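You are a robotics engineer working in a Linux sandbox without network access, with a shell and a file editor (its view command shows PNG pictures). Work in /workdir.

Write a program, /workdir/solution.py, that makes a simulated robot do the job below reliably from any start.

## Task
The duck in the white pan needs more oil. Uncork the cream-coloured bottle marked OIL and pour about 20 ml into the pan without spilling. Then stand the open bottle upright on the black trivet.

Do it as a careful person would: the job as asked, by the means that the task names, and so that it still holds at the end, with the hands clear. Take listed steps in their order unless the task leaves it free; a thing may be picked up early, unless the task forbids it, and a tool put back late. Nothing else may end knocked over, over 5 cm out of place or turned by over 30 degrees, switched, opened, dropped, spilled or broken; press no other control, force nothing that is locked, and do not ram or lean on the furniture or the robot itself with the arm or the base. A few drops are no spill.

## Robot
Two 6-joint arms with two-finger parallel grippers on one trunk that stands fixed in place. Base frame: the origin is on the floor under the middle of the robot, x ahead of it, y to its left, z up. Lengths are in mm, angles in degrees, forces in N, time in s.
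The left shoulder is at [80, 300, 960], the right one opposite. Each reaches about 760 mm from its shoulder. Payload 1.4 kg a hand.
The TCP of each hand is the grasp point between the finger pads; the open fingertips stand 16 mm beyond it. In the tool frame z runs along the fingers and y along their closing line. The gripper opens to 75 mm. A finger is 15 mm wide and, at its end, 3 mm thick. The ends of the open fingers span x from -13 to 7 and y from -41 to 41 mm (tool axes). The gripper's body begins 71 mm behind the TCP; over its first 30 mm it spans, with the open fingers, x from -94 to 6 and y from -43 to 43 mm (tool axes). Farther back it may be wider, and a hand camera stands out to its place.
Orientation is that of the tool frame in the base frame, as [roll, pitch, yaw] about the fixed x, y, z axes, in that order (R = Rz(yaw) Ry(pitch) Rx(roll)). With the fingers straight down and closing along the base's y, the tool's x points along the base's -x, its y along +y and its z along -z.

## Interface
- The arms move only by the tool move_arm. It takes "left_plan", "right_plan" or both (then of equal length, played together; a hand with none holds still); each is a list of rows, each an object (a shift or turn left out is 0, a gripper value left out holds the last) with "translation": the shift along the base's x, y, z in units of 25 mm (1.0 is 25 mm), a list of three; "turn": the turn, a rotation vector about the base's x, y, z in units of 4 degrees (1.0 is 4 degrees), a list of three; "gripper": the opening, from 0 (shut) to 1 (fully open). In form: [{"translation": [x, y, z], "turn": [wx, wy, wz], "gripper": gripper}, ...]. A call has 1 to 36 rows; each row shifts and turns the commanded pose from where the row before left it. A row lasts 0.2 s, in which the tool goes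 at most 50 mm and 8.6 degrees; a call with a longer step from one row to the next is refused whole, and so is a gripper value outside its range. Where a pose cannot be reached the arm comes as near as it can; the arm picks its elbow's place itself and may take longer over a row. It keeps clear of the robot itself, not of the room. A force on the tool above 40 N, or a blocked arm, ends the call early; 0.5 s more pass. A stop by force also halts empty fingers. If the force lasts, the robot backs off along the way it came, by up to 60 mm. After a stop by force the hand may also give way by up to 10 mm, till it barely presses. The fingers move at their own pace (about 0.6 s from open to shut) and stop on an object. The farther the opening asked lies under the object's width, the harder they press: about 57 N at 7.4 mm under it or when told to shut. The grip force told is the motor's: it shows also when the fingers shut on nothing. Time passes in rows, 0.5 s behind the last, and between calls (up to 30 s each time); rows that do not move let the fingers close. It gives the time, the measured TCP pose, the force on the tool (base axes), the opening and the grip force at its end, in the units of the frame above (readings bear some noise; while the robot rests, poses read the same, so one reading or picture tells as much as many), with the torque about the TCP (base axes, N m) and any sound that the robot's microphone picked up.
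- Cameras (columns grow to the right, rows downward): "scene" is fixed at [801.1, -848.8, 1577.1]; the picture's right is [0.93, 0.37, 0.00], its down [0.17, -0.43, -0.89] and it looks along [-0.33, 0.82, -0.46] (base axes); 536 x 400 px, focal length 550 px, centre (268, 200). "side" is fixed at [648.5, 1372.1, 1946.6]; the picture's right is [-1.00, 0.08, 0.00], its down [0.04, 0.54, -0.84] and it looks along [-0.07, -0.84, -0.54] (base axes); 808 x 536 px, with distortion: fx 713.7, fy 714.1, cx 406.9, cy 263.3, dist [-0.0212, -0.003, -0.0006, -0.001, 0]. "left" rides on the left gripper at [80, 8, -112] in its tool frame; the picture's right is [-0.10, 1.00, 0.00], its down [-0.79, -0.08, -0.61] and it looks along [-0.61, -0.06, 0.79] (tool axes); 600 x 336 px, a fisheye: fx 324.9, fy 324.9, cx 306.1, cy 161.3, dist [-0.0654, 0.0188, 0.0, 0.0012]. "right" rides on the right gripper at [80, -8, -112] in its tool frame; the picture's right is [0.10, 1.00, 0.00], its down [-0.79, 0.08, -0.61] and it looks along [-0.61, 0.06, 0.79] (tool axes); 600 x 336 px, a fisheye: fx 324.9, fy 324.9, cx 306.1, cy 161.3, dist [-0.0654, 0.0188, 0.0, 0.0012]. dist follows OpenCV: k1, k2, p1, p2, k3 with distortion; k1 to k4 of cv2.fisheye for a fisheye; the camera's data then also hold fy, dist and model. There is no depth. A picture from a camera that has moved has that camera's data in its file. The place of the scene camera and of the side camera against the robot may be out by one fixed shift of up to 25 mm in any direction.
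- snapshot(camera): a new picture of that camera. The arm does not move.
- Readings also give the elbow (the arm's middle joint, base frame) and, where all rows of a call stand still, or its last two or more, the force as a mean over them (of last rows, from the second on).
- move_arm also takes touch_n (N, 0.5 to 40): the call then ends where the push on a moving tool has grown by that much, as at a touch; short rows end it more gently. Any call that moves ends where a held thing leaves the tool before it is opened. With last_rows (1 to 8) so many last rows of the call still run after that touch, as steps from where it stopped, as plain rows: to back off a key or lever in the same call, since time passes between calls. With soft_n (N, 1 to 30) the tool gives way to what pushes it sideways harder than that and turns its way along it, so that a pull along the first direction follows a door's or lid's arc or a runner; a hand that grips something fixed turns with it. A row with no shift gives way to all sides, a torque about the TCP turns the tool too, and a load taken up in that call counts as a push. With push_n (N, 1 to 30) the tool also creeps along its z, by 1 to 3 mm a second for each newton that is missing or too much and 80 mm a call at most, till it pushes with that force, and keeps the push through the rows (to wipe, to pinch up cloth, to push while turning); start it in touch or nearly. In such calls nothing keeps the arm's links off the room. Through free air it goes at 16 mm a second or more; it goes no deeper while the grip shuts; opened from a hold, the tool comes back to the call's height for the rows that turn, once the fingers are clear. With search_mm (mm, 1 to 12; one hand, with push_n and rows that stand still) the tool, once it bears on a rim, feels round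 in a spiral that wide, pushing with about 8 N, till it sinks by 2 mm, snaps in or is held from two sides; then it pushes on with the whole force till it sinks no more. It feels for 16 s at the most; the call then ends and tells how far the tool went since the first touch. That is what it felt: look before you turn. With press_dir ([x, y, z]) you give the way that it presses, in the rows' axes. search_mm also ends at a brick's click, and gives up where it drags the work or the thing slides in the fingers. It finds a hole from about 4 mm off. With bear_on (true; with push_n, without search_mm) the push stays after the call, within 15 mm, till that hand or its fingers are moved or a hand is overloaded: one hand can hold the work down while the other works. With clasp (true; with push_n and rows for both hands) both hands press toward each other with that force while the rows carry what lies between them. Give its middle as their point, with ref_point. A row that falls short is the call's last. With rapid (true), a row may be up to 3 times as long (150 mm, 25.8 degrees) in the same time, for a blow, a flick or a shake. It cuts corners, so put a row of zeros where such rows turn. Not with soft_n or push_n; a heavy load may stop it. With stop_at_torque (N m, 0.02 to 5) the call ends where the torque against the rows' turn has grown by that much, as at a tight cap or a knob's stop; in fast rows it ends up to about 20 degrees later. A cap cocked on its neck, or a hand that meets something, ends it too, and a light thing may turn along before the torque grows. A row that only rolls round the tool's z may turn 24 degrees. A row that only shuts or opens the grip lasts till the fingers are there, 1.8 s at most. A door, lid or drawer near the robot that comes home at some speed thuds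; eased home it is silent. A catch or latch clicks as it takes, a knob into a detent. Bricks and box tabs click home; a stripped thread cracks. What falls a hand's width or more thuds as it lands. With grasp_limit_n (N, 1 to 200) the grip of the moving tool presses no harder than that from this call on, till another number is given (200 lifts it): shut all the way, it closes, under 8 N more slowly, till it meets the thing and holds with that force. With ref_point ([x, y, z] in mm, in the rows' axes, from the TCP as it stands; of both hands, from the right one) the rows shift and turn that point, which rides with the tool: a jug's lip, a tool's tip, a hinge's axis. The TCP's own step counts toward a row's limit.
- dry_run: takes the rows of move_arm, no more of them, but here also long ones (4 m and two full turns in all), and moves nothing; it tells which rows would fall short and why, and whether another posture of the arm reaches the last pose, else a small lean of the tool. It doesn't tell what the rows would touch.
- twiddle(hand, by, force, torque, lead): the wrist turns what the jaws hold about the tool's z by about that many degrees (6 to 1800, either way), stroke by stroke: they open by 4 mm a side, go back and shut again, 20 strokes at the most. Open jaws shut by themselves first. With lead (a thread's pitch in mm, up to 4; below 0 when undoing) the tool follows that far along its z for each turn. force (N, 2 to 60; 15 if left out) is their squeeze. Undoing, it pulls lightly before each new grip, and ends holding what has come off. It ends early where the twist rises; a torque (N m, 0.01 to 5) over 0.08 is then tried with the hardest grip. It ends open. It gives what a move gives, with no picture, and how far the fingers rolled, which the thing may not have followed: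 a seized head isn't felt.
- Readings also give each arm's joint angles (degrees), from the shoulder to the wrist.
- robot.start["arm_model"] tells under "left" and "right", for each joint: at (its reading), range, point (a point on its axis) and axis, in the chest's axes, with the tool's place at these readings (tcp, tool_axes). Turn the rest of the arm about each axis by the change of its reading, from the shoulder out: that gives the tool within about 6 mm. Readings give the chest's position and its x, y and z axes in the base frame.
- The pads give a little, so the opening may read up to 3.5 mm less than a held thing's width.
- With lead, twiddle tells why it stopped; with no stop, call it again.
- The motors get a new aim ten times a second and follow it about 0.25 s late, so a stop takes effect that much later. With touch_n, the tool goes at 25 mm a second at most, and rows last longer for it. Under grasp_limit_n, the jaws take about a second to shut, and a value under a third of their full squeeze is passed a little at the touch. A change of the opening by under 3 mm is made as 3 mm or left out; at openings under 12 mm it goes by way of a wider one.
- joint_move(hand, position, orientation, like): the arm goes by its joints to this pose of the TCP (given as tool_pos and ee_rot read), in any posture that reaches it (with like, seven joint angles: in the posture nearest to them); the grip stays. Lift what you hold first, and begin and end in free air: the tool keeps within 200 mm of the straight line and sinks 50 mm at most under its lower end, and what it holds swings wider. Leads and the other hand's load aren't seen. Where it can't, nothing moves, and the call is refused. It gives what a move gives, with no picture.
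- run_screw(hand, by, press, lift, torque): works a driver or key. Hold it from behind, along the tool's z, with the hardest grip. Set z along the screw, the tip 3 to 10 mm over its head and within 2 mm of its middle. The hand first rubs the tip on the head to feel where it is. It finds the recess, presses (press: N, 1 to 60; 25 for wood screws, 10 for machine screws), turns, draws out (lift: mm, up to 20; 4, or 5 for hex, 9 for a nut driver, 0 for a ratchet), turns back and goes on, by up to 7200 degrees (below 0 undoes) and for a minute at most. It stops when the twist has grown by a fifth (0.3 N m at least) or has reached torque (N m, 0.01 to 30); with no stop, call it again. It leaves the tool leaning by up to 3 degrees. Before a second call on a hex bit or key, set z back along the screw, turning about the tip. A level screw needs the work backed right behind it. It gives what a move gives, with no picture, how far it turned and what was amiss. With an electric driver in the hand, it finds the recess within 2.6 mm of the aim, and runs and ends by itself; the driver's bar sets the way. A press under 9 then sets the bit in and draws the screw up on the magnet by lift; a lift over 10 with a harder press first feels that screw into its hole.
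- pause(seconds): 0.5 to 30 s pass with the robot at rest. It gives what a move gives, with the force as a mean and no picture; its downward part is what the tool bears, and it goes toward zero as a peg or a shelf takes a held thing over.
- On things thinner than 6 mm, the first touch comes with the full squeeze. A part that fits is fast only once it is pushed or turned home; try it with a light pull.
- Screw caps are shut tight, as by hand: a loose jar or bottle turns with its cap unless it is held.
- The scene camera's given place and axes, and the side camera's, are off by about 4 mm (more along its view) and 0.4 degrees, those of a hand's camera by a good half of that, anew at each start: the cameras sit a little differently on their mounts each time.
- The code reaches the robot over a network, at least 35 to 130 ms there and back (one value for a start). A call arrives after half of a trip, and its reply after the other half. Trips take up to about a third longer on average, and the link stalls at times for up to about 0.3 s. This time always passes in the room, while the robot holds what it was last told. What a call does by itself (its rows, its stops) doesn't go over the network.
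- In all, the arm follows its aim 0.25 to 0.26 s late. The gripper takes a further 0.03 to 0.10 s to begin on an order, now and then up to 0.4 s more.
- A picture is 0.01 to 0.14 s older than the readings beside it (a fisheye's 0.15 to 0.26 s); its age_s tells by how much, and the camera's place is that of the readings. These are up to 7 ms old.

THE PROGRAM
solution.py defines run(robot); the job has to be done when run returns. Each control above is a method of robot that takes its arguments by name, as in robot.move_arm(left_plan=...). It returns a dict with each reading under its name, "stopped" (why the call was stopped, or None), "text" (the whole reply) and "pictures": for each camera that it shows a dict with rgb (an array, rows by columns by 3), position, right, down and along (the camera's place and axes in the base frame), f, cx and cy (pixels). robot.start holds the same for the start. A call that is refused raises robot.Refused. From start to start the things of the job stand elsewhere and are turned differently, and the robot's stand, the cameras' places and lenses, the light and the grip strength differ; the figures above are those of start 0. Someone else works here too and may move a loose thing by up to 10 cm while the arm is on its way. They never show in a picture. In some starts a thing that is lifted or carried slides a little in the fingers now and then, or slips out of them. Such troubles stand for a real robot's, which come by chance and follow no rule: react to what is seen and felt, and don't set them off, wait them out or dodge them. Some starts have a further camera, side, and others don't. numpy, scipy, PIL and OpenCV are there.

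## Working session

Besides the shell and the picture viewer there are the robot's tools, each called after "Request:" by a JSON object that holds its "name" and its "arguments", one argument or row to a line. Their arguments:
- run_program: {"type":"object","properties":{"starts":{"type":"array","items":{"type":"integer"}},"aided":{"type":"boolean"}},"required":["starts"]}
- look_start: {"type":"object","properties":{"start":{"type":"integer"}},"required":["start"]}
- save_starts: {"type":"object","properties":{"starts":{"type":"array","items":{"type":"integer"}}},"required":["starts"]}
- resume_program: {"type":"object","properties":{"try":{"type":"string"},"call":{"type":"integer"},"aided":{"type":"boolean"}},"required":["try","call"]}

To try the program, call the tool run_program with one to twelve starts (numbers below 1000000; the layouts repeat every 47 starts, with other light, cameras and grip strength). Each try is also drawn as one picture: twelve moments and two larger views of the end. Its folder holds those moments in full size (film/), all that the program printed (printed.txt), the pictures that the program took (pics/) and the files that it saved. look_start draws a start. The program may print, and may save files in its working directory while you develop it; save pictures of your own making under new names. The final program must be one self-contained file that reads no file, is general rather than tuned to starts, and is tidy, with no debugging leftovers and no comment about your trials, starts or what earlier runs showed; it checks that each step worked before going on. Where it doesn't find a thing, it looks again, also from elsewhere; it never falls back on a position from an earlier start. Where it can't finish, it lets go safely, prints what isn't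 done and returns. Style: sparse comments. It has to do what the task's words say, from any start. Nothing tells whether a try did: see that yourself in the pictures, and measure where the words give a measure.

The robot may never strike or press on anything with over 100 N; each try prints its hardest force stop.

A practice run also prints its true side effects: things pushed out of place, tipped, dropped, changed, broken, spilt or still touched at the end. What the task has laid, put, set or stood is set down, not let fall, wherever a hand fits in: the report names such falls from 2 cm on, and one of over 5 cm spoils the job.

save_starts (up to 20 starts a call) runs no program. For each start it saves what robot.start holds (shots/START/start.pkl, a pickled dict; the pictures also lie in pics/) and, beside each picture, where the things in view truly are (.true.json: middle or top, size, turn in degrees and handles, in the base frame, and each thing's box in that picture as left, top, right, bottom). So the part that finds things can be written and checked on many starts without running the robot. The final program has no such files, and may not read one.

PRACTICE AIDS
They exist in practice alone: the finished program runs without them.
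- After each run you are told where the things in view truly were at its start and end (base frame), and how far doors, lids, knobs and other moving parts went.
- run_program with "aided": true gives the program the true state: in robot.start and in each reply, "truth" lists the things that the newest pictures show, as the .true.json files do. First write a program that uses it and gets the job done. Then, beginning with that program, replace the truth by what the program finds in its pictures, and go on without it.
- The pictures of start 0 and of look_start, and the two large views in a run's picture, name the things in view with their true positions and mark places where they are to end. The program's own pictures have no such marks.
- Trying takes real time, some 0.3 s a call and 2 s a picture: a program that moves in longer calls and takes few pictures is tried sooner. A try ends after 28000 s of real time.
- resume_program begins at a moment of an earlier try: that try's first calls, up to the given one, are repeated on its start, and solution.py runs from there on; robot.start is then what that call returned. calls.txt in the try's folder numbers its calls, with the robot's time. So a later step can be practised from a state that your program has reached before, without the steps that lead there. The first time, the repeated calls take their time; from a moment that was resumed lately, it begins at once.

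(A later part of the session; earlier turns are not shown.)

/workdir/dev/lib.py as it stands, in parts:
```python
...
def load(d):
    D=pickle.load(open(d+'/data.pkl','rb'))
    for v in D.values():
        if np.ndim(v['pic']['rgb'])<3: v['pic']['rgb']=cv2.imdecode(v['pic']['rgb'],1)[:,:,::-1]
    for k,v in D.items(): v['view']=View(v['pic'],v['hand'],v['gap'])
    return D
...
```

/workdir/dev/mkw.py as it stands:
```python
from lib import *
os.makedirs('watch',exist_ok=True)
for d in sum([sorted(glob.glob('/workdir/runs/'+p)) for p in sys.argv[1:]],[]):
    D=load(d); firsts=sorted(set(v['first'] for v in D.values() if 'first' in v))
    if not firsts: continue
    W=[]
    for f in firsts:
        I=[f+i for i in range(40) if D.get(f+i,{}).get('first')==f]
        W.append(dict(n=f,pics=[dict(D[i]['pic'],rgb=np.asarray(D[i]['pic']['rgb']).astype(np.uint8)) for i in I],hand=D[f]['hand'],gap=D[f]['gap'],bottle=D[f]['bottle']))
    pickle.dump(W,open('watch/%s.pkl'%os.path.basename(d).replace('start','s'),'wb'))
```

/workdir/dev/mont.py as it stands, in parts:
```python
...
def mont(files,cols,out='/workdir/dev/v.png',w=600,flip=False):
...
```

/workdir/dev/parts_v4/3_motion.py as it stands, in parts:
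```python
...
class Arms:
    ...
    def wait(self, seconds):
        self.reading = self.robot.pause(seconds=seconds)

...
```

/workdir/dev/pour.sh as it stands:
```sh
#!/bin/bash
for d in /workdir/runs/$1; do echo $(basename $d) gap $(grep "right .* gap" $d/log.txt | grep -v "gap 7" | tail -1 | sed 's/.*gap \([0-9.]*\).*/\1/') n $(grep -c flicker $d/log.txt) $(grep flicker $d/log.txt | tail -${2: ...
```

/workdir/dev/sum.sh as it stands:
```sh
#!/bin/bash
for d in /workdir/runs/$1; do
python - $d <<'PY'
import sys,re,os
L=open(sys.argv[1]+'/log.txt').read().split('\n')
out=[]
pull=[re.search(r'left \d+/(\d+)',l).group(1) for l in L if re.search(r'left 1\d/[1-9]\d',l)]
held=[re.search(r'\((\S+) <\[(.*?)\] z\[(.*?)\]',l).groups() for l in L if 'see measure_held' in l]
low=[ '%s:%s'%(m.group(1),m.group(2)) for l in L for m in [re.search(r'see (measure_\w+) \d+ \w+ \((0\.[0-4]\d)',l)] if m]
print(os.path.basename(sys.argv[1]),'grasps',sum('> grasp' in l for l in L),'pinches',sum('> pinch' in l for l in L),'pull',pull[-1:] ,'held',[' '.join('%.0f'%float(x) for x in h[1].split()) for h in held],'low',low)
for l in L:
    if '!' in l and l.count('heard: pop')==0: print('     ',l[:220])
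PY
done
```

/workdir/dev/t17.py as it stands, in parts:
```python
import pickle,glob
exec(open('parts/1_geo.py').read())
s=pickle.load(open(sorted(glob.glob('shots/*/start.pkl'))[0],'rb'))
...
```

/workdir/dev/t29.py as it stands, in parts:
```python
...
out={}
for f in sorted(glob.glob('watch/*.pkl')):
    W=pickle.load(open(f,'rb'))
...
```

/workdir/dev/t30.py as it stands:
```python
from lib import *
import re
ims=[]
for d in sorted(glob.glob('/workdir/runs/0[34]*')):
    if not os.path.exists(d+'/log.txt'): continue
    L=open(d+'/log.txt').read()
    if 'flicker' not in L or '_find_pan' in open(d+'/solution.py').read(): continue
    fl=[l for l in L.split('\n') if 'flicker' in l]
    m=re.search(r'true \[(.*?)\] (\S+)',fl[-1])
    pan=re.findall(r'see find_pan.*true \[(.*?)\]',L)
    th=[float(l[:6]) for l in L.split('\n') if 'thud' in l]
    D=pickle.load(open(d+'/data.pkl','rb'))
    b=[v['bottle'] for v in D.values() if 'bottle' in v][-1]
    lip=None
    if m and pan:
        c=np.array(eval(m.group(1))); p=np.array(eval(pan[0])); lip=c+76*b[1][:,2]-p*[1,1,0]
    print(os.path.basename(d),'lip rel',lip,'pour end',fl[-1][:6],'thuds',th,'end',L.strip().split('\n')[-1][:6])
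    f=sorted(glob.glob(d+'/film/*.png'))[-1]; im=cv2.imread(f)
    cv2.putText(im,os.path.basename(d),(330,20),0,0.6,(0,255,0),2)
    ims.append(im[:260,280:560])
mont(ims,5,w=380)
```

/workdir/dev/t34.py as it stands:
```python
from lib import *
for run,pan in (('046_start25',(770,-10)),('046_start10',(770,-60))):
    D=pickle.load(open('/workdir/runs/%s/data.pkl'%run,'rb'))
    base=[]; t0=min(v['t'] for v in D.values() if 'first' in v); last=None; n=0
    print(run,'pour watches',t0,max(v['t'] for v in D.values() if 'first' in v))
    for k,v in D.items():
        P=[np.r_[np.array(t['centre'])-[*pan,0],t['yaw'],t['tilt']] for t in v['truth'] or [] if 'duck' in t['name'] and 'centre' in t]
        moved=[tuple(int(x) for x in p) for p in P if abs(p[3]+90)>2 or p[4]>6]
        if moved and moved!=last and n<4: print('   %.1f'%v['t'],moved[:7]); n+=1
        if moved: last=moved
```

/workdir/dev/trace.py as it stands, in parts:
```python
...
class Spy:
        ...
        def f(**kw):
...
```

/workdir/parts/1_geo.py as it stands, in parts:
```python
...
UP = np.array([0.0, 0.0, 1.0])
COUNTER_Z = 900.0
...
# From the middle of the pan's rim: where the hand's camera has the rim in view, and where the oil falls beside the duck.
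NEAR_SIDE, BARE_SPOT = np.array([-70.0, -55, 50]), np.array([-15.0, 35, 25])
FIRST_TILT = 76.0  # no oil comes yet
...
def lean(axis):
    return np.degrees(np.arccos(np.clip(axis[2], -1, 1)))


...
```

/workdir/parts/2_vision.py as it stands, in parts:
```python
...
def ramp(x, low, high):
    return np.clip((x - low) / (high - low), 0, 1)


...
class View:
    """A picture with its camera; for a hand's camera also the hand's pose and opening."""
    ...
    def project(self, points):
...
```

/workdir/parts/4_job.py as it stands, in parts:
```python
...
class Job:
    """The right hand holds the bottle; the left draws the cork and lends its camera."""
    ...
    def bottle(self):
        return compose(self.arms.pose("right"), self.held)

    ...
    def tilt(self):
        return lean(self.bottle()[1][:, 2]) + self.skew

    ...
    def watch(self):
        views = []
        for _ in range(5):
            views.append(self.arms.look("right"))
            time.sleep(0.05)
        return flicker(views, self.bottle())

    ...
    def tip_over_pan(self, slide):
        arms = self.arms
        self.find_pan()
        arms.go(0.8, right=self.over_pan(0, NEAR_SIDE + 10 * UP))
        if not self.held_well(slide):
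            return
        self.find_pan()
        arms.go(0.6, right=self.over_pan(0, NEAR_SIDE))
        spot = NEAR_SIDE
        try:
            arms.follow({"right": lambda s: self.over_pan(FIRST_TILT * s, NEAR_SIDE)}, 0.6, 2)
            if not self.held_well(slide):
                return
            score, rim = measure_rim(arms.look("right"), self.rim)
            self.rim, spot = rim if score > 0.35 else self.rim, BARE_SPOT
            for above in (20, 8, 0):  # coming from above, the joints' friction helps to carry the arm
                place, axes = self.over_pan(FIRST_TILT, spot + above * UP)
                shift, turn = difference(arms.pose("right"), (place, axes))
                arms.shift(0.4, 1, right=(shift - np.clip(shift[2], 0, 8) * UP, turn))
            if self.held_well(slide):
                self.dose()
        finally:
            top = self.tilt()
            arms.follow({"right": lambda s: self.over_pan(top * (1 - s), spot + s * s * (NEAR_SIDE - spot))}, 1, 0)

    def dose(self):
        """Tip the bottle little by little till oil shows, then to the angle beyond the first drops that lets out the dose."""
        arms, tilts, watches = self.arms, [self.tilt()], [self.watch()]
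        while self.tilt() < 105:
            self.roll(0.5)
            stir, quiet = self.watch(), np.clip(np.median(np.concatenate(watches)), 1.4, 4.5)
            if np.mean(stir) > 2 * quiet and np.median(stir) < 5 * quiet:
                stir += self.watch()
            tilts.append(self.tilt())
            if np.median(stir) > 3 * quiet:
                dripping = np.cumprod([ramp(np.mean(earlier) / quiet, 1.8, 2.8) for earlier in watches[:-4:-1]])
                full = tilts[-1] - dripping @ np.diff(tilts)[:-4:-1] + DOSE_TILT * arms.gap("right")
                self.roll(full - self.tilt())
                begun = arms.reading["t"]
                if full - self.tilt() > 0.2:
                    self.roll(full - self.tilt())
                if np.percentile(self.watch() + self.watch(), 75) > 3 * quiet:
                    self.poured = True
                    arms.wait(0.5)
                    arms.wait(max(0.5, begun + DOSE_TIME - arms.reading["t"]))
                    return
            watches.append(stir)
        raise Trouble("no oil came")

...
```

```bash
cd /workdir; dev/sum.sh '046*' | cut -c1-170; dev/pour.sh '046*' 5; cat runs/046*/printed.txt; cd dev; python t30.py | grep 046_
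```

```text
046_start10 grasps 1 pinches 2 pull ['16'] held ['82 1 27', '84 -1 28', '86 -0 26', '87 0 30', '86 -2 26', '84 -2 26', '85 0 25', '86 -1 26'] low ['measure_held:0.47', 'm
        48.5    ! stopped in row 5 (left hand): the held thing left the tool; the commanded pose is now the measured one ['stopped in row 5 (left hand): the held thing le
       155.2    ! stopped in row 2 (right hand): the arm was blocked; the commanded pose is now the measured one ['stopped in row 2 (right hand): the arm was blocked; the
       209.3    ! None ['heard: thud']
046_start20 grasps 1 pinches 1 pull ['18'] held ['80 1 25', '86 1 28', '84 -0 26', '84 -1 27', '83 -1 28', '85 -0 27', '85 2 30'] low ['measure_held:0.49', 'measure_held:
046_start25 grasps 2 pinches 1 pull ['20'] held ['82 0 28', '80 0 24', '81 2 24', '80 1 24', '80 0 25', '79 -0 26', '79 0 24', '85 0 35'] low ['measure_held:0.44', 'measu
        26.9    ! stopped in row 5 (right hand): the held thing left the tool; the commanded pose is now the measured one ['stopped in row 5 (right hand): the held thing 
        31.6    ! None ["right hand out of reach, approached as far as the arm can: row 1 (row 1: the arm can't take that pose from this posture; short by 0.0 mm and 4.0 
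       122.9    ! None ["left hand out of reach, approached as far as the arm can: row 1 (row 1: the arm can't take that pose from this posture; short by 0.0 mm and 3.0 d
       234.4    ! None ['heard: thud']
       259.3    ! None ["right hand out of reach, approached as far as the arm can: row 4 (row 4: the arm can't take that pose from this posture; short by 8.0 mm and 2.0 
046_start31 grasps 1 pinches 1 pull ['16'] held ['80 0 28', '81 1 26', '80 1 27', '80 0 28', '80 1 28', '81 1 27', '82 1 25'] low ['measure_held:0.41', 'measure_held:0.48
046_start4 grasps 1 pinches 1 pull ['30'] held ['81 -0 25', '81 0 23', '80 -0 24', '80 -0 24', '80 -0 22', '81 0 24', '80 -0 22'] low ['measure_held:0.40']
        67.5    ! stopped in row 7 (left hand): the force on the tool passed its limit at 40 N (the readings are from after the stop); the commanded pose is now the measu
046_start8 grasps 1 pinches 1 pull ['20'] held ['81 -2 23', '82 -1 23', '81 -1 23', '80 -3 22', '82 -3 24', '82 -1 23', '81 -1 23'] low ['measure_held:0.38', 'measure_hel
046_start10 gap 42.6 n 37 185@90.8[3,5,5,7]88 190@91.3[9,9,10,13]89 195@91.3[19,12,16,7]89 200@94.0[16,12,14,21]92 205@94.0[16,20,9,12]92
046_start20 gap 48.3 n 32 157@90.4[16,4,3,3]88 162@90.4[4,3,3,4]88 167@90.8[19,26,29,29]89 172@94.0[35,31,47,51]92 177@94.0[81,28,25,33]92
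046_start25 gap 42.6 n 44 227@89.5[13,9,9,9]87 232@90.0[7,10,26,26]88 237@90.0[11,15,12,13]88 242@92.2[17,31,26,25]90 247@92.2[30,31,28,23]90
046_start31 gap 48.6 n 43 211@89.4[3,3,3,3]88 216@90.1[10,6,6,7]89 221@90.1[24,16,16,12]89 226@93.3[21,27,30,31]92 231@93.3[29,28,20,16]92
046_start4 gap 48.4 n 34 165@88.7[4,4,4,3]87 170@89.3[4,4,3,3]87 175@89.5[10,18,21,37]87 180@92.9[58,37,23,36]91 185@92.9[61,34,23,50]91
046_start8 gap 48.5 n 30 147@86.8[2,2,2,1]88 152@87.1[1,2,1,2]88 157@87.5[19,14,20,20]89 162@90.8[25,16,16,11]92 167@90.8[23,14,17,25]92
046_start10 lip rel [-33.3  32.6 995.7] pour end  192.1 thuds [209.3] end  223.0
046_start20 lip rel [ -19.8   22.9 1030.7] pour end  152.9 thuds [] end  184.6
046_start25 lip rel [ -46.8   21.7 1005.1] pour end  226.8 thuds [234.4] end  259.3
046_start31 lip rel [ -38.5   31.8 1006.6] pour end  193.6 thuds [] end  228.5
046_start4 lip rel [ -67.     4.5 1024.2] pour end  173.9 thuds [] end  205.2
046_start8 lip rel [-70.8  16.9 998.9] pour end  157.4 thuds [] end  187.2
```

```bash
cd /workdir; for s in 25 10; do echo == $s; awk '/> tip_over_pan/{p=1} /> lower_bottle/{if(p&&q)exit} /> stand_on_trivet/{q=1} p' runs/046_start$s/log.txt | grep -v "^ *[0-9.]* [<>]" | awk '/flicker/{n++} {L[NR]=$0; N[NR]=n} END{for(i=1;i<=NR;i++) if(N[i]<2||N[i]>n-4||L[i]~/!/) print L[i]}' | cut -c1-175; done; cd dev; sed -i "s/^for run,pan in .*/for run,pan in (('046_start25',(770,-10)),('046_start10',(770,-60))):/; s/abs(p\[3\]+90)>2 or p\[4\]>2/abs(p[3]+90)>2 or p[4]>6/" t34.py; python t34.py
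```

```text
== 25
 128.6   see find_pan 24 scene (0.947 [765.7   0.1 963. ]) true [770.0, -10.0, 934.0] -90.0 0
 128.6   see find_pan 25 side (0.954 [775.2  12.3 963. ]) true [770.0, -10.0, 934.0] -90.0 0
 132.4      right 11/1 [ 702.1 -122.9 1109. ] head 13 pitch 10.4 gap 42.6 F [-13.3, -4.7, -6.9] q [16. 39. 57.  4. 93. -1.] 
 132.4   see measure_held 26 right (0.504 <[80.4  0.8 23.8] z[-55.7  -0.3] h178>) true [712.0, -124.0, 1085.0] -166.0 2
 132.4   see find_pan 27 scene (0.781 [765.2   0.3 963. ]) true [770.0, -10.0, 934.0] -90.0 0
 132.4   see find_pan 28 side (0.933 [776.3  13.5 963. ]) true [770.0, -10.0, 934.0] -90.0 0
 134.4      right 3/1 [ 715.  -116.7 1104.7] head 13 pitch 10.2 gap 42.6 F [-16.4, -5.2, -7.6] q [16. 44. 51.  6. 93.  1.] 
 139.4      right 22/1 [ 730.3 -110.1 1059.6] head 18 pitch 14.6 gap 42.6 F [3.6, 1.8, -1.0] q [ 20.  48.  57.  -0.  92. -72.] 
 139.4   see measure_held 29 right (0.636 <[79.5  0.  24.8] z[-55.6  -0.2] h179>) true [744.0, -118.0, 1037.0] -146.0 67
 139.4   see measure_rim 30 right (0.540 [765.9  -6.7 982.9]) true [744.0, -117.0, 1037.0] -146.0 67
 142.3      right 6/1 [ 730.5  -58.3 1069.8] head 18 pitch 9.5 gap 42.6 F [-1.6, -1.9, -1.5] q [ 25.  52.  52.  -5.  97. -74.] 
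 143.7      right 4/1 [ 739.4  -53.5 1061.2] head 17 pitch 9.3 gap 42.6 F [-7.7, -4.7, -3.0] q [ 25.  56.  46.  -3.  97. -74.] 
 145.2      right 4/1 [ 748.4  -49.6 1052. ] head 17 pitch 9.9 gap 42.6 F [-0.5, -0.6, -2.8] q [ 25.  61.  39.  -0.  98. -74.] 
 145.2   see measure_held 31 right (0.622 <[79.2 -0.1 25.8] z[-55.5  -0.2] h180>) true [764.0, -57.0, 1029.0] -147.0 71
 145.2   flicker 32 t  tilt 73.0 [4, 4, 3, 3] true [764.0, -57.0, 1029.0] 71 read [ 756.2  -53.  1049.8]
 147.5      right 2/0 [ 748.1  -49.6 1049.8] head 17 pitch 10.5 gap 42.6 F [-8.4, -3.3, -3.5] q [ 25.  61.  39.   0.  98. -74.] 
 223.9   flicker 232 t  tilt 90.0 [7, 10, 26, 26] true [766.0, -52.0, 1009.0] 88 read [ 758.3  -49.2 1031.1]
 223.9   flicker 237 t  tilt 90.0 [11, 15, 12, 13] true [766.0, -52.0, 1009.0] 88 read [ 758.3  -49.2 1031.1]
 226.8      right 2/2 [ 750.4  -45.6 1030.8] head 19 pitch 11.8 gap 42.6 F [7.9, 4.7, -2.4] q [ 25.  61.  46.  -5.  96. -94.] 
 226.8   flicker 242 t  tilt 92.2 [17, 31, 26, 25] true [766.0, -51.0, 1008.0] 90 read [ 758.7  -48.7 1030.3]
 226.8   flicker 247 t  tilt 92.2 [30, 31, 28, 23] true [766.0, -51.0, 1008.0] 90 read [ 758.7  -48.7 1030.3]
 234.4    ! None ['heard: thud']
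 238.2      right 16/1 [ 710.9 -127.2 1109.7] head 8 pitch 13.5 gap 42.6 F [-14.3, -4.2, -8.7] q [17. 45. 44. 14. 99. -3.] 
 238.2   see measure_held 252 right (0.557 <[79.4  0.2 24.4] z[-55.6  -0.3] h180>) true [720.0, -127.0, 1086.0] -170.0 4
 238.2   see find_trivet 253 left (0.973 [410.6 243.5 938. ]) 
 242.4      right 14/1 [ 412.7  233.3 1120.1] head 56 pitch 13.2 gap 42.6 F [-9.1, -11.5, -8.3] q [56. 34. 61.  8. 90.  2.] 
 242.4   see measure_held 254 right (0.366 <[85.   0.4 34.8] z[-55.    0.8] h179>) true [418.0, 235.0, 1082.0] -123.0 3
 244.5      right 6/1 [ 405.4  232.1 1045.1] head 57 pitch 16.7 gap 42.6 F [2.0, 3.2, -1.0] q [57. 34. 76. -2. 90.  2.] 
 245.5      right 2/1 [ 405.7  232.4 1045.6] head 57 pitch 16.7 gap 42.6 F [-3.7, -4.8, -2.7] q [57. 34. 76. -2. 90.  2.] 
 246.5      right 2/1 [ 407.3  234.3 1048.6] head 57 pitch 16.0 gap 42.6 F [-3.7, -5.5, -3.3] q [57. 34. 75. -3. 89.  2.] 
 246.5   see find_trivet 255 left (0.826 [410.6 243.5 937.4]) true [409.0, 249.0, 909.0] -106.0 0
 246.5   see measure_open 255 left (0.658 <[410.4 225.9 951.9] z[2.  3.7] h60>) true [412.0, 233.0, 1010.0] -122.0 5
== 10
 105.0   see find_pan 17 scene (0.908 [777.  -59.1 963. ]) true [770.0, -60.0, 934.0] -90.0 0
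 105.0   see find_pan 18 side (0.925 [778.4 -62.6 963. ]) true [770.0, -60.0, 934.0] -90.0 0
 108.8      right 11/1 [ 697.9 -185.3 1126.5] head 8 pitch 10.4 gap 42.6 F [-13.2, -3.3, -7.7] q [11. 35. 61.  5. 93. -4.] 
 108.8   see measure_held 19 right (0.427 <[86.9  0.4 29.5] z[-55.5   0.2] h-179>) true [715.0, -189.0, 1086.0] 10.0 6
 108.8   see find_pan 20 scene (0.539 [776.2 -62.7 963. ]) true [770.0, -60.0, 934.0] -90.0 0
 108.8   see find_pan 21 side (0.907 [778.7 -62.7 963. ]) true [770.0, -60.0, 934.0] -90.0 0
 110.5      right 3/1 [ 708.1 -179.3 1120. ] head 8 pitch 10.3 gap 42.6 F [-12.2, -3.1, -6.8] q [12. 38. 57.  5. 94. -2.] 
 115.5      right 22/1 [ 727.3 -173.  1070. ] head 12 pitch 14.2 gap 42.6 F [2.6, 0.9, -1.0] q [ 15.  42.  65.  -3.  93. -76.] 
 115.5   see measure_held 22 right (0.511 <[85.7 -1.9 26.3] z[-56.    0.4] h180>) true [750.0, -185.0, 1035.0] 29.0 72
 115.5   see measure_rim 23 right (0.513 [764.5 -52.8 989.9]) true [750.0, -185.0, 1035.0] 29.0 72
 118.7      right 8/1 [ 724.3  -95.5 1073.7] head 15 pitch 10.0 gap 42.6 F [-8.0, -4.2, -4.3] q [ 22.  47.  61.  -7.  98. -78.] 
 120.1      right 4/1 [ 739.8  -90.1 1073.9] head 14 pitch 8.8 gap 42.6 F [-8.4, -4.1, -4.2] q [ 22.  52.  53.  -6.  98. -78.] 
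 121.5      right 4/1 [ 745.3  -88.  1058.7] head 14 pitch 10.0 gap 42.6 F [-9.4, -4.5, -3.9] q [ 22.  54.  50.  -5.  98. -77.] 
 121.5   see measure_held 24 right (0.469 <[84.1 -1.5 26.4] z[-56.1   0.5] h179>) true [770.0, -100.0, 1024.0] 31.0 76
 121.5   flicker 25 t  tilt 77.1 [3, 3, 3, 3] true [770.0, -100.0, 1024.0] 76 read [ 758.1  -94.7 1055.6]
 123.7      right 2/0 [ 745.9  -88.1 1059.5] head 14 pitch 10.1 gap 42.6 F [0.3, -1.5, -2.2] q [ 22.  55.  50.  -4.  98. -77.] 
 155.2    ! stopped in row 2 (right hand): the arm was blocked; the commanded pose is now the measured one ['stopped in row 2 (right hand): the arm was blocked; the commanded 
 188.1   flicker 190 t  tilt 91.3 [9, 9, 10, 13] true [773.0, -95.0, 1002.0] 89 read [ 760.9  -91.3 1034.5]
 188.1   flicker 195 t  tilt 91.3 [19, 12, 16, 7] true [773.0, -95.0, 1002.0] 89 read [ 760.9  -91.3 1034.5]
 191.1      right 2/3 [ 747.8  -84.8 1034. ] head 16 pitch 12.6 gap 42.6 F [-0.7, 0.0, -2.5] q [ 22.  56.  54.  -7.  96. -95.] 
 192.1      right 2/0 [ 748.   -85.1 1033.5] head 16 pitch 12.7 gap 42.6 F [1.4, 0.7, -1.5] q [ 22.  56.  54.  -7.  96. -95.] 
 192.1   flicker 200 t  tilt 94.0 [16, 12, 14, 21] true [773.0, -94.0, 1001.0] 92 read [ 761.4  -91.2 1032.9]
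 192.1   flicker 205 t  tilt 94.0 [16, 20, 9, 12] true [773.0, -94.0, 1001.0] 92 read [ 761.4  -91.2 1032.9]
 202.3      right 15/1 [ 705.  -168.4 1090.3] head 6 pitch 14.2 gap 42.6 F [-6.1, -1.9, -5.7] q [14. 39. 58.  7. 97. -6.] 
 202.3   see measure_held 210 right (0.515 <[85.2  0.1 25. ] z[-56.1   0.1] h-180>) true [719.0, -170.0, 1047.0] 10.0 9
 202.3   see find_trivet 211 left (0.992 [426.6  69.5 927.1]) 
 205.8      right 11/1 [ 416.8   60.2 1140.7] head 44 pitch 8.0 gap 42.6 F [4.0, 3.4, 0.0] q [ 46.   1. 104.  -7.  92.  -2.] 
 205.8   see measure_held 212 right (0.495 <[86.2 -0.6 25.8] z[-56.    0.3] h179>) true [435.0, 58.0, 1098.0] 46.0 4
 208.1      right 7/1 [ 411.    59.9 1061.8] head 45 pitch 7.8 gap 42.6 F [0.7, 0.4, -0.8] q [ 46.   3. 121. -26.  91.  -2.] 
 209.3    ! None ['heard: thud']
 209.3      right 3/1 [ 412.5   62.1 1049.5] head 45 pitch 9.2 gap 42.6 F [-2.7, -3.2, -2.3] q [ 46.   4. 121. -26.  91.  -2.] 
 210.2      right 2/1 [ 414.9   64.  1054.4] head 45 pitch 8.6 gap 42.6 F [-2.6, -3.3, -4.1] q [ 46.   5. 120. -26.  91.  -2.] 
 210.2   see find_trivet 213 left (0.892 [426.2  69.2 926.7]) true [430.0, 80.0, 909.0] -90.0 0
 210.2   see measure_open 213 left (0.521 <[432.9  48.9 944.1] z[-1.7 -0.7] h47>) true [433.0, 61.0, 1012.0] 47.0 3
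046_start25 pour watches 145.2 226.8
   238.2 [(17, -50, 924, -94, 0)]
   242.4 [(-89, 184, 909, -97, 177), (-102, 63, 924, -97, 0), (-60, 79, 920, -86, 0)]
   259.3 [(-102, 63, 924, -97, 0), (-89, 184, 909, -97, 177), (-60, 79, 920, -86, 0)]
046_start10 pour watches 121.5 192.1
   202.3 [(-16, -21, 931, -118, 94), (-62, -21, 919, -105, 3)]
   202.3 [(-22, -26, 930, -121, 91)]
   205.8 [(-98, 65, 925, -111, 13), (-72, 103, 924, -95, 5), (-84, 2, 919, -87, 0), (-64, 41, 921, 115, 36)]
   210.2 [(-86, 62, 926, -149, 13), (-73, 103, 924, -93, 1), (-72, 32, 939, 118, 91), (-102, -55, 926, -68, 18), (-85, -21, 924, -37, 14), (-35, 113, 926, -85, 10), (-34, 80, 928, -78, 85)]
```

```bash
cd /workdir && for s in 25 8 31 4 20; do echo == $s $(grep measure_rim runs/046_start$s/log.txt | cut -c25-70); awk '/> dose/{p=1} /< dose/{p=0} p' runs/046_start$s/log.txt | grep "right [0-9]" | awk 'NR%6==1' | cut -c1-150; grep flicker runs/046_start$s/log.txt | tail -1 | cut -c20-150; done; dev/pour.sh '046_start25' 14;  dev/pour.sh '046_start10' 12
```

```text
== 25 30 right (0.540 [765.9 -6.7 982.9]) true [74
 147.5      right 2/0 [ 748.1  -49.6 1049.8] head 17 pitch 10.5 gap 42.6 F [-8.4, -3.3, -3.5] q [ 25.  61.  39.   0.  98. -74.] 
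 159.5      right 2/0 [ 748.8  -49.1 1048. ] head 17 pitch 10.4 gap 42.6 F [4.2, 0.3, -0.6] q [ 25.  61.  40.  -0.  98. -77.] 
 171.6      right 2/0 [ 749.3  -49.1 1042.1] head 18 pitch 10.9 gap 42.6 F [-0.9, -1.0, -3.1] q [ 25.  61.  41.  -1.  97. -79.] 
 183.8      right 2/0 [ 749.5  -47.2 1038.3] head 18 pitch 11.2 gap 42.6 F [3.7, 1.4, -1.9] q [ 25.  61.  42.  -2.  97. -83.] 
 195.7      right 2/0 [ 749.4  -47.8 1032.1] head 18 pitch 11.9 gap 42.6 F [7.8, 3.7, -2.6] q [ 25.  61.  44.  -3.  97. -86.] 
 207.6      right 2/0 [ 750.   -47.  1030.9] head 19 pitch 12.0 gap 42.6 F [9.0, 4.0, -2.4] q [ 25.  61.  44.  -3.  96. -89.] 
 220.9      right 2/0 [ 750.   -46.4 1031. ] head 19 pitch 11.9 gap 42.6 F [-1.5, -0.3, -2.8] q [ 25.  61.  45.  -4.  96. -92.] 
7 t  tilt 92.2 [30, 31, 28, 23] true [766.0, -51.0, 1008.0] 90 read [ 758.7  -48.7 1030.3]
== 8 20 right (0.585 [769.2 47.7 970.1]) true [75
 109.1      right 2/0 [ 735.4   -5.6 1028. ] head 21 pitch 11.0 gap 48.5 F [-1.5, -2.3, -3.5] q [ 29.  63.  40.  -2.  98. -76.] [ 0.  2. 38.]
 121.2      right 2/0 [ 735.9   -4.7 1024.8] head 21 pitch 11.0 gap 48.5 F [7.9, 3.3, -2.0] q [ 29.  63.  41.  -3.  98. -79.] [-0.  1. 41.]
 132.0      right 2/0 [ 735.8   -3.4 1021.2] head 21 pitch 11.3 gap 48.5 F [9.4, 4.6, -2.0] q [ 29.  63.  42.  -4.  97. -82.] [-0. -0. 45.]
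 142.8      right 2/0 [ 736.3   -3.2 1020.4] head 22 pitch 11.5 gap 48.5 F [8.0, 3.6, -1.8] q [ 29.  63.  43.  -4.  97. -85.] [-1. -1. 46.]
 153.7      right 2/0 [ 735.4   -2.3 1016.5] head 22 pitch 11.9 gap 48.5 F [1.6, 0.5, -3.3] q [ 29.  63.  44.  -5.  97. -88.] [ 0. -1. 50.]
7 t  tilt 90.8 [23, 14, 17, 25] true [746.0, -3.0, 1000.0] 92 read [ 743.6   -7.7 1017.6]
== 31 19 right (0.549 [ 811.8 -210.4 984.9]) true
 107.0      right 2/0 [ 786.1 -246.1 1053.5] head 1 pitch 10.0 gap 48.6 F [-6.6, -1.6, -2.9] q [  9.  59.  42.  -1.  98. -73.] [ 1.  1. 29.]
 120.5      right 2/0 [ 786.5 -245.5 1051.9] head 1 pitch 10.5 gap 48.6 F [3.4, 0.2, -0.8] q [  9.  59.  42.  -1.  98. -76.] [ 1.  0. 30.]
 133.4      right 2/0 [ 787.2 -244.9 1047.8] head 2 pitch 10.7 gap 48.6 F [3.3, 0.0, -1.8] q [  9.  59.  44.  -2.  98. -79.] [-0. -0. 34.]
 146.8      right 2/0 [ 787.8 -244.6 1041.2] head 2 pitch 11.0 gap 48.6 F [7.5, 1.7, -2.3] q [  9.  59.  45.  -3.  97. -82.] [-1. -1. 41.]
 159.9      right 2/0 [ 787.6 -243.7 1036.7] head 2 pitch 11.8 gap 48.6 F [-2.7, -0.5, -4.0] q [  9.  59.  46.  -4.  97. -85.] [-0. -2. 45.]
 172.8      right 2/0 [ 788.2 -243.8 1039.3] head 2 pitch 11.7 gap 48.6 F [6.7, 0.4, -1.9] q [  9.  59.  46.  -4.  97. -88.] [-1. -1. 43.]
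 185.9      right 2/0 [ 788.4 -243.8 1033. ] head 3 pitch 12.1 gap 48.6 F [8.4, 1.0, -2.2] q [  9.  59.  48.  -5.  96. -91.] [-1. -1. 49.]
1 t  tilt 93.3 [29, 28, 20, 16] true [806.0, -250.0, 1011.0] 92 read [ 798.5 -248.3 1029.5]
== 4 18 right (0.537 [764.4 30.8 977.8]) true [72
 117.5      right 2/0 [ 730.4  -22.5 1048.2] head 20 pitch 9.9 gap 48.4 F [-3.1, -2.2, -2.2] q [ 28.  58.  47.  -4.  98. -76.] 
 128.5      right 2/0 [ 730.6  -22.8 1045.1] head 20 pitch 10.3 gap 48.4 F [-1.0, -1.0, -1.7] q [ 28.  58.  47.  -4.  98. -78.] 
 139.5      right 2/0 [ 731.5  -22.4 1045.2] head 20 pitch 10.4 gap 48.4 F [1.9, 0.6, -0.9] q [ 28.  58.  48.  -5.  97. -81.] 
 150.4      right 2/0 [ 731.6  -22.  1043.4] head 20 pitch 10.7 gap 48.4 F [-4.7, -1.8, -2.4] q [ 28.  58.  48.  -5.  97. -84.] 
 161.3      right 2/0 [ 731.6  -21.4 1041.1] head 21 pitch 10.9 gap 48.4 F [-0.4, 0.6, -1.1] q [ 28.  58.  49.  -6.  97. -87.] 
 172.1      right 2/0 [ 731.9  -20.7 1039. ] head 21 pitch 10.9 gap 48.4 F [4.2, 2.3, -1.7] q [ 27.  58.  50.  -7.  96. -90.] 
5 t  tilt 92.9 [61, 34, 23, 50] true [743.0, -20.0, 1028.0] 91 read [ 743.5  -21.5 1037.5]
== 20 20 right (0.560 [ 775. -168.6 965.1]) true
 104.0      right 2/0 [ 770.9 -197.5 1034.8] head 5 pitch 10.0 gap 48.5 F [0.7, 0.4, -1.1] q [ 14.  55.  54. -10.  98. -79.] [ 2.  1. 26.]
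 114.3      right 2/0 [ 771.2 -196.8 1035.2] head 5 pitch 9.8 gap 48.5 F [0.1, -0.5, 0.4] q [ 14.  55.  55. -10.  98. -82.] [ 2.  1. 25.]
 124.7      right 2/0 [ 771.4 -196.4 1034.4] head 5 pitch 10.0 gap 48.5 F [1.7, -0.1, 0.1] q [ 14.  55.  56. -11.  98. -85.] [ 2.  0. 26.]
 135.2      right 2/0 [ 771.1 -196.3 1031.7] head 6 pitch 10.2 gap 48.5 F [2.5, 0.8, -1.5] q [ 14.  55.  56. -12.  98. -87.] [ 2.  0. 29.]
 145.3      right 2/0 [ 771.8 -195.6 1031.8] head 6 pitch 10.3 gap 48.5 F [-1.4, 0.3, -2.1] q [ 14.  55.  57. -12.  97. -90.] [ 2. -1. 29.]
7 t  tilt 94.0 [81, 28, 25, 33] true [777.0, -208.0, 1036.0] 92 read [ 783.9 -202.2 1031. ]
046_start25 gap 42.6 n 44 182@86.5[4,4,4,4]84 187@86.7[4,3,3,4]85 192@87.3[4,4,3,3]85 197@87.6[4,4,4,4]85 202@88.0[4,4,4,3]86 207@88.6[4,4,3,4]86 212@89.0[12,15,8,7]87 217@89.0[11,13,4,4]87 222@89.5[12,13,5,9]87 227@89.5[13,9,9,9]87 232@90.0[7,10,26,26]88 237@90.0[11,15,12,13]88 242@92.2[17,31,26,25]90 247@92.2[30,31,28,23]90
046_start10 gap 42.6 n 37 150@87.7[3,3,3,3]86 155@88.4[2,3,3,3]86 160@88.9[3,3,4,3]87 165@89.5[3,3,4,3]87 170@89.7[11,7,8,8]88 175@89.7[6,11,9,8]88 180@90.3[6,5,4,10]88 185@90.8[3,5,5,7]88 190@91.3[9,9,10,13]89 195@91.3[19,12,16,7]89 200@94.0[16,12,14,21]92 205@94.0[16,20,9,12]92
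```

```bash
cd /workdir/dev && python mkw.py '042*' '046*' && cat > t37.py <<'EOF'
from lib import *
ims=[]
for a in sys.argv[1:]:
    name,ns=a.split(':'); W=pickle.load(open('watch/%s.pkl'%name,'rb'))
    for w in W:
        if str(w['n']) in ns.split(','):
            V=[View(p,w['hand'],w['gap']) for p in w['pics']]; b=w['bottle']
            px=V[0].project(np.array([b[0]+h*b[1][:,2]-d*UP for h,d in ((122,5),(160,5),(164,45),(122,45))]))
            x0,y0=np.maximum(px.min(0).astype(int)-12,0); x1,y1=x0+110,y0+85
            med=np.median([v.rgb for v in V],0)
            for v in V:
                im=v.rgb[:,:,::-1].astype(np.uint8).copy()
                if v is V[0]: cv2.polylines(im,[px.astype(np.int32)],True,(0,255,0),1)
                ims.append(np.rot90(im[y0:y1,x0:x1],-1).copy())
            for v in V[:4]:
                ims.append(np.rot90(np.clip(128+6*(v.rgb-med),0,255)[y0:y1,x0:x1,::-1].astype(np.uint8),-1).copy())
mont(ims,9,w=200)
EOF
python t37.py 046_s10:170,180,200 046_s25:212,227
```

```text
(no output)
```

View /workdir/dev/v.png

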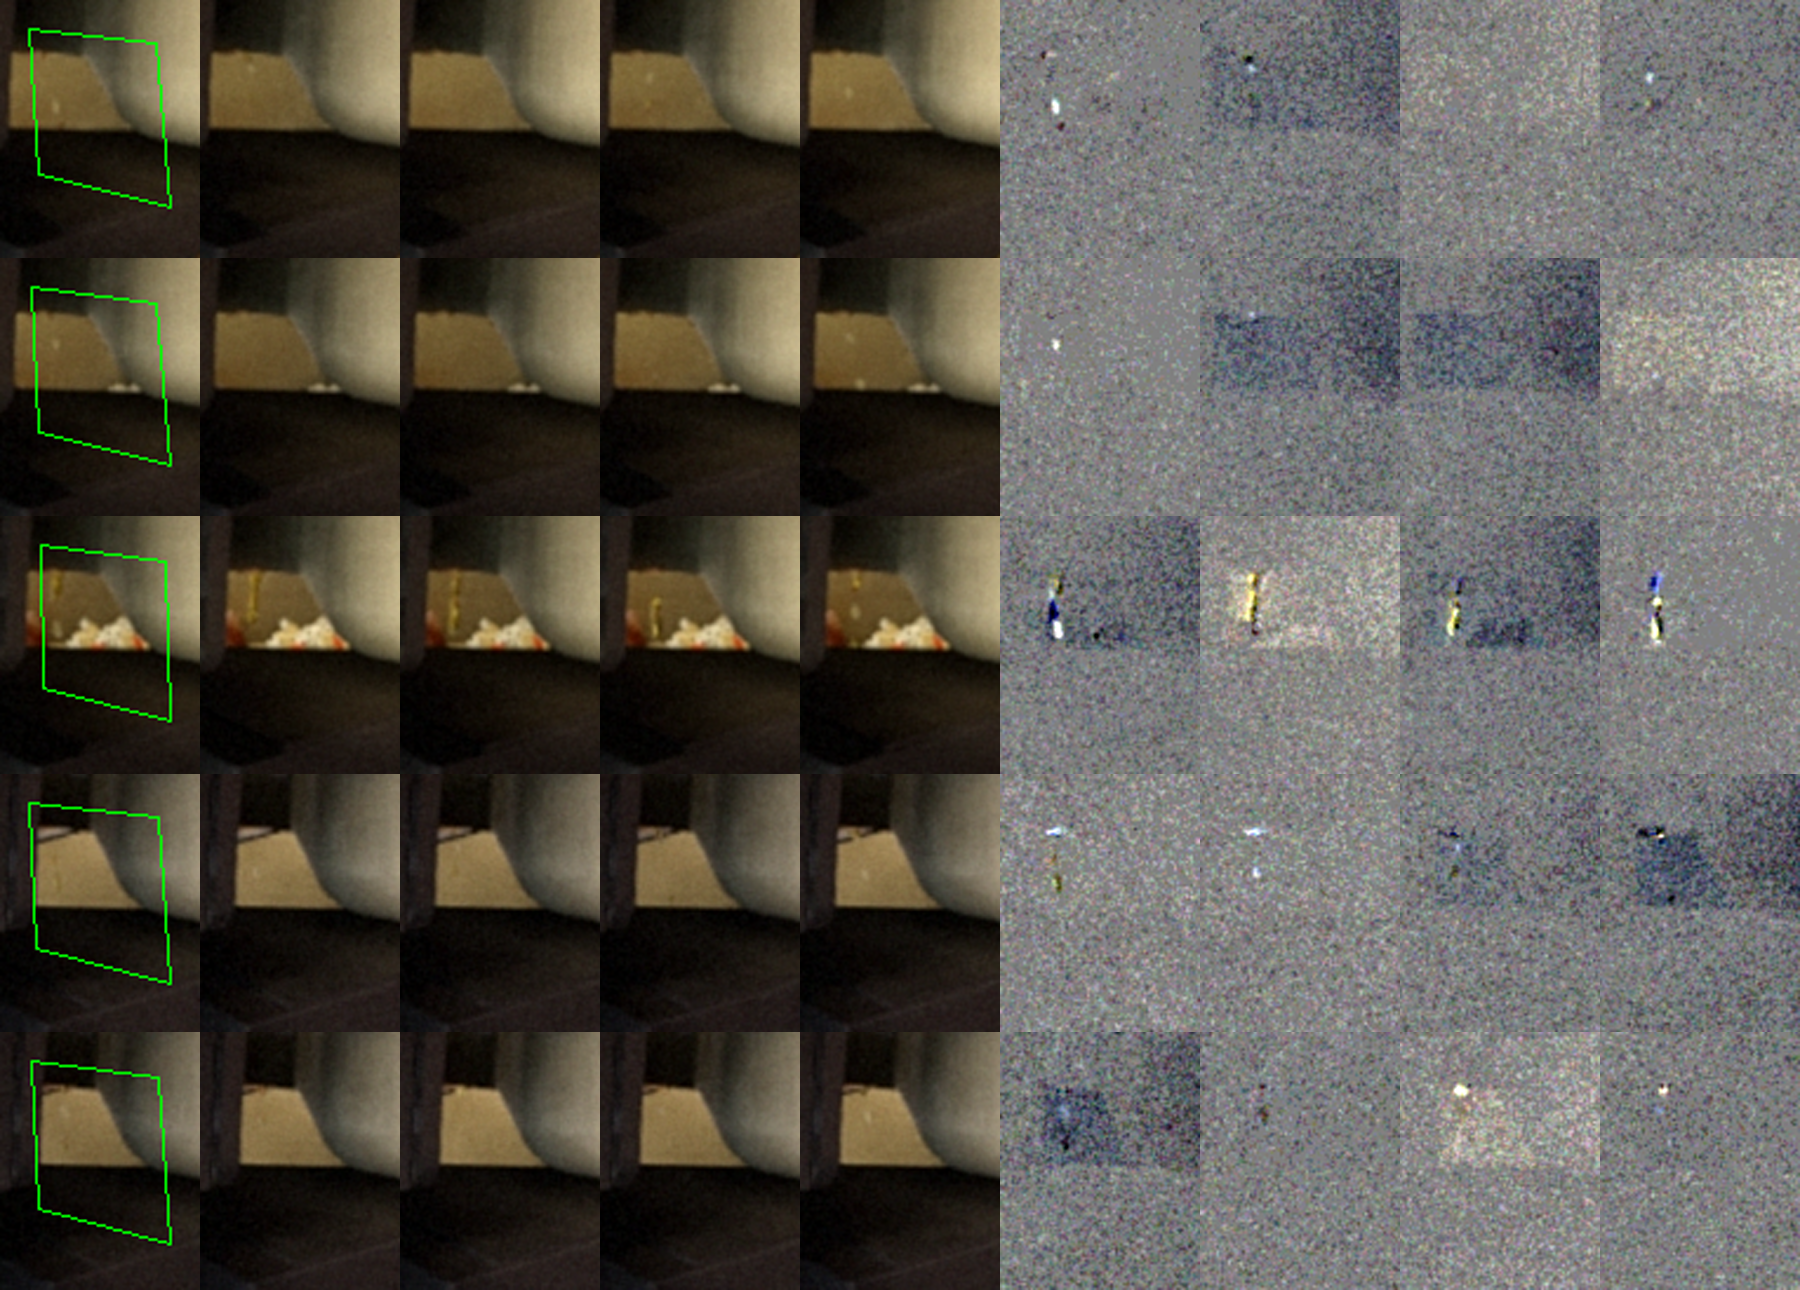

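```bash
cd /workdir/dev && cat > t38.py <<'EOF'
from lib import *
from multiprocessing import Pool
def change(first, second):
    dark, bright = sorted((first, second), key=np.mean)
    levels = [np.percentile(rgb[::2, ::2], np.linspace(0, 100, 41), axis=(0, 1)) for rgb in (dark, bright)]
    dark = np.dstack([np.interp(dark[..., c], levels[0][:, c], levels[1][:, c]) for c in range(3)])
    out=[]
    for mix,sig in (([0.25,0.25,-1],(0.8,1.6)),([0.6,0.6,0.6],(0.8,1.6)),([0.6,0.6,0.6],(0.8,1.0)),([0.5,0.5,-1],(0.8,1.6))):
        a, b = (gaussian_filter(rgb @ mix, sig) for rgb in (dark, bright))
        differs, slope = np.abs(a - b), np.hypot(*np.gradient((a + b) / 2))
        steep = slope > np.percentile(slope, 97)
        shake = np.percentile(differs[steep] / slope[steep], 75)
        out+= [differs - k * shake * maximum_filter(slope, 3) for k in (2,3)]+[differs - (2 * shake+0.1) * maximum_filter(slope, 3)]
    return np.dstack(out)
def fl(views,bottle):
    corners = np.array([bottle[0] + height * bottle[1][:, 2] - drop * UP for height, drop in ((122, 5), (160, 5), (164, 45), (122, 45))])
    pixels = np.round(views[0].project(corners)).astype(np.int32)
    region = cv2.fillPoly(np.zeros(views[0].rgb.shape[:2], np.uint8), [pixels], 1) > 0
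    return [change(a.rgb, b.rgb)[region].max(0) for a, b in zip(views, views[1:])]
def one(f):
    W=pickle.load(open(f,'rb'))
    return f[6:-4],[(lean(w['bottle'][1][:,2]),np.array(fl([View(p,w['hand'],w['gap']) for p in w['pics']],w['bottle']))) for w in W]
with Pool(2) as P: out=dict(P.map(one,sorted(glob.glob('watch/*.pkl')),1))
pickle.dump(out,open('t38.pkl','wb'))
EOF
time python t38.py; cat > t39.py <<'EOF'
import pickle,numpy as np
np.set_printoptions(precision=1,suppress=True,linewidth=220)
O=pickle.load(open('t38.pkl','rb'))
for k,rows in O.items():
    q=np.median(np.vstack([r[1] for r in rows[:12]]),0)
    med=np.array([np.median(r[1],0) for r in rows])/q
    on=[i for i in range(10,len(rows)) if med[i,0]>2.45 or min(med[i,5],med[i,4])>4]
    on=on[0] if on else len(rows)
    print('%-8s'%k,'q',q[[0,3,5,8]],'quiet max',med[:on-1].max(0)[[0,2,3,4,5,8,11]],'| before',med[on-1][[0,5]],'onset',*[m[[0,5,8,11]] for m in med[on:on+3]])
EOF
python t39.py
```

```text
033_s1   q [1.5 5.2 2.6 3.2] quiet max [1.4 1.1 1.3 1.3 1.5 1.4 1.2] | before [0.9 0.9] onset [10.1 28.  28.4 11.4] [38.7 53.1 52.6 31. ]
033_s13  q [2.1 6.2 4.2 5.2] quiet max [1.1 1.  1.1 1.1 1.1 1.1 1. ] | before [11.  12.6] onset [13.4 17.4 16.3  6.4]
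033_s14  q [ 3.7  8.6  8.3 10.5] quiet max [1.1 1.1 1.1 1.1 1.1 1.  1.1] | before [0.8 1. ] onset [ 5.6 12.2 12.2  4.7] [18.6 16.5 15.2 16. ]
033_s3   q [2.9 7.9 6.6 8.4] quiet max [1.2 1.3 1.6 1.7 1.6 1.6 1.1] | before [0.9 0.9] onset [6.6 5.2 6.1 6.5] [29.4 23.9 21.8 20.5]
033_s8   q [ 2.5 11.1  7.2 10. ] quiet max [2.1 2.  2.  1.8 2.4 2.3 1.5] | before [0.6 0.4] onset [ 7.3 16.4 13.3 18.3] [ 8.9 14.6 12.7  9.2]
034_s15  q [ 4.1 14.1 10.  12.7] quiet max [1.6 1.6 1.4 1.5 1.7 1.6 1.5] | before [0.9 0.8] onset [4.  4.9 5.  1.8] [6.1 6.3 5.9 1.8] [5.8 6.3 6.5 5.4]
034_s7   q [3.  9.9 6.2 8. ] quiet max [1.5 1.9 1.5 1.6 1.9 1.8 2.5] | before [0.7 0.6] onset [5.8 9.3 9.1 2. ] [14.2 20.7 17.4 18.9]
035_s15  q [3.3 8.1 7.4 9.4] quiet max [1.1 1.1 1.3 1.3 1.4 1.3 1.2] | before [1.  0.9] onset [7.  6.6 6.6 4.7] [17.4 11.7  9.9 15.4]
035_s16  q [2.3 5.7 5.1 6.4] quiet max [1.2 1.1 1.7 1.3 1.2 1.1 1.1] | before [1. 1.] onset [15.4 19.1 16.2 10. ] [20.  19.8 17.  12.4]
035_s17  q [1.9 6.3 4.6 5.6] quiet max [1.7 1.3 1.9 1.9 1.6 1.6 1. ] | before [ 3.3 10.4] onset [24.4 31.2 27.6 21.9]
036_s10  q [3.2 7.8 7.5 9.1] quiet max [1.1 1.2 1.2 1.2 1.2 1.2 1.2] | before [1. 1.] onset
036_s15  q [ 3.5  9.6  8.2 10.4] quiet max [1.5 1.4 1.9 1.9 1.9 1.9 1.2] | before [1.2 1.3] onset [3.5 5.1 5.  1.1] [3.2 4.  3.6 1.6] [5.5 7.4 7.2 1.3]
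036_s18  q [ 2.8 10.7  6.5  7.7] quiet max [1.4 1.6 1.7 1.9 2.5 2.3 1.3] | before [0.9 0.5] onset [5.6 6.  6.9 6.7] [ 9.9 10.2 10.3 14.9]
036_s21  q [3.1 7.9 7.  8.4] quiet max [2.4 2.3 3.2 2.9 3.1 3.3 2.2] | before [0.9 1. ] onset [4.8 5.7 6.4 1.7] [17.5 19.4 18.2 12.3]
041_s10  q [3.3 8.2 7.5 9.2] quiet max [1.6 1.4 1.8 1.8 1.7 2.  1.1] | before [1.  1.1] onset [ 9.3 10.7 10.1  3.9] [1.6 1.8 2.1 1. ] [5.1 6.3 6.5 1.6]
041_s15  q [ 3.4  8.9  7.9 10.2] quiet max [1.4 1.4 1.5 1.5 1.6 1.6 1.3] | before [0.9 0.9] onset [ 7.4 10.7  9.8  4.1] [6.3 6.5 5.7 6.5]
041_s19  q [1.5 3.9 2.7 3.2] quiet max [1.9 1.6 2.4 2.8 2.7 2.3 1.1] | before [1. 1.] onset [5.5 5.5 6.3 1.5] [10.6 13.8 14.1  4.8] [15.8 30.2 30.   3.9]
041_s20  q [3.3 9.5 7.7 9.4] quiet max [1.9 1.8 2.2 2.3 2.4 2.5 1.1] | before [2.1 2.5] onset [4.7 5.9 5.8 2.1] [9.4 8.5 7.6 8. ]
042_s10  q [3.1 8.1 7.7 9.7] quiet max [1.2 1.2 1.2 1.2 1.1 1.2 1.1] | before [1.  1.5] onset [3.7 6.2 5.8 1.6] [ 8.2 10.2  9.9  1.7] [11.2 11.   9.9  6.7]
042_s19  q [2.5 9.9 5.2 6.9] quiet max [1.5 1.7 1.7 1.8 2.6 2.4 1.2] | before [0.8 0.5] onset [8.6 9.4 8.8 6.3] [17.3 21.6 18.3 16.4] [14.9 16.1 14.1 17.7]
042_s20  q [2.9 7.3 6.6 8.3] quiet max [1.2 1.2 1.7 1.5 1.3 1.4 1.1] | before [1.1 1.1] onset [6.  6.1 6.8 3.8] [6.5 6.5 5.6 7.2] [10.7 10.2  8.4 11.3]
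042_s22  q [2.3 5.3 5.1 6.3] quiet max [1.3 1.3 1.6 1.6 1.5 1.6 1.2] | before [1. 1.] onset [4.4 6.9 7.6 3.7] [1.  1.1 1.1 0.9] [ 6.4 10.4 10.9  4.7]
046_s10  q [3.1 8.2 7.9 9.7] quiet max [1.1 1.1 1.2 1.1 1.1 1.1 1.1] | before [1.1 1. ] onset [2.7 3.  2.9 1.7] [2.9 3.7 3.8 1.1] [1.8 2.1 2.1 1. ]
046_s20  q [2.9 7.6 7.1 8.6] quiet max [1.4 1.3 1.9 1.8 1.7 1.8 1.2] | before [1.2 1.5] onset [ 9.3 18.6 18.7  9.9] [14.  14.5 12.6 16.1] [10.5 12.4 11.3 14.3]
046_s25  q [ 3.5  9.2  8.6 10.9] quiet max [1.2 1.2 1.1 1.2 1.2 1.2 1.2] | before [1.1 1. ] onset [2.8 3.  3.  2.4] [2.2 1.8 1.7 1.9] [2.9 2.8 2.6 1.1]
046_s31  q [2.6 6.5 6.  7.4] quiet max [1.5 1.4 2.  1.8 1.7 1.6 1.2] | before [1.1 0.9] onset [2.7 3.2 3.  2.2] [6.2 6.  5.9 3.4] [11.   8.6  8.  10.2]
046_s4   q [3.4 8.6 7.6 9.7] quiet max [1.6 1.6 3.6 2.  3.7 3.8 1.1] | before [1.  1.1] onset [5.8 6.6 6.6 8.2] [10.8  9.7  8.   8.9] [12.3 11.2 10.2 12.2]
046_s8   q [1.8 6.4 3.8 4.9] quiet max [2.4 2.  2.5 2.6 3.4 3.4 1.4] | before [0.9 0.7] onset [10.5 19.1 17.4  5.9] [ 8.6 25.8 22.7 16.9] [11.1 19.4 16.3 18.3]
real	2m45.869s
user	5m1.895s
sys	0m24.153s
```

```bash
cd /workdir && python - <<'EOF'
p='parts/4_job.py'; s=open(p).read()
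old=s[s.index("            stir, quiet = self.watch(), np.clip"):s.index("                full = tilts[-1]")]
new='''            stir, quiet = self.watch(), np.clip(np.median(np.concatenate(watches)), 1.4, 4.5)
            again = self.watch() if 1.7 < np.median(stir) / quiet < 5 else stir  # faint drops go on, a tremor does not
            tilts.append(self.tilt())
            if np.median(again) > 1.7 * quiet:
                dripping = np.cumprod([ramp(np.mean(earlier) / quiet, 1.4, 2.2) for earlier in watches[:-4:-1]])
'''
s=s.replace(old,new).replace("75) > 3 * quiet","75) > 2.5 * quiet")
open(p,'w').write(s)
p='parts/1_geo.py'; s=open(p).read()
s=s.replace("np.array([-15.0, 35, 25])","np.array([-15.0, 35, 37])")
open(p,'w').write(s)
EOF
sed -i 's/for above in (20, 8, 0):/for above in (15, 6, 0):/' parts/4_job.py
cat > dev/counter.py <<'EOF'

def _find_pan(self): self.pan=np.array([580.0,-150,963]); self.rim=self.pan+(self.stance[0][2]-COUNTER_Z)*UP
Job.find_pan=_find_pan
measure_rim=lambda view,guess:(0,guess)
Job.stand_on_trivet=lambda self: self.arms.wait(0.5)
FIRST_TILT=80.0
EOF
./build.sh dev/trace.py dev/counter.py
```

```text
(no output)
```

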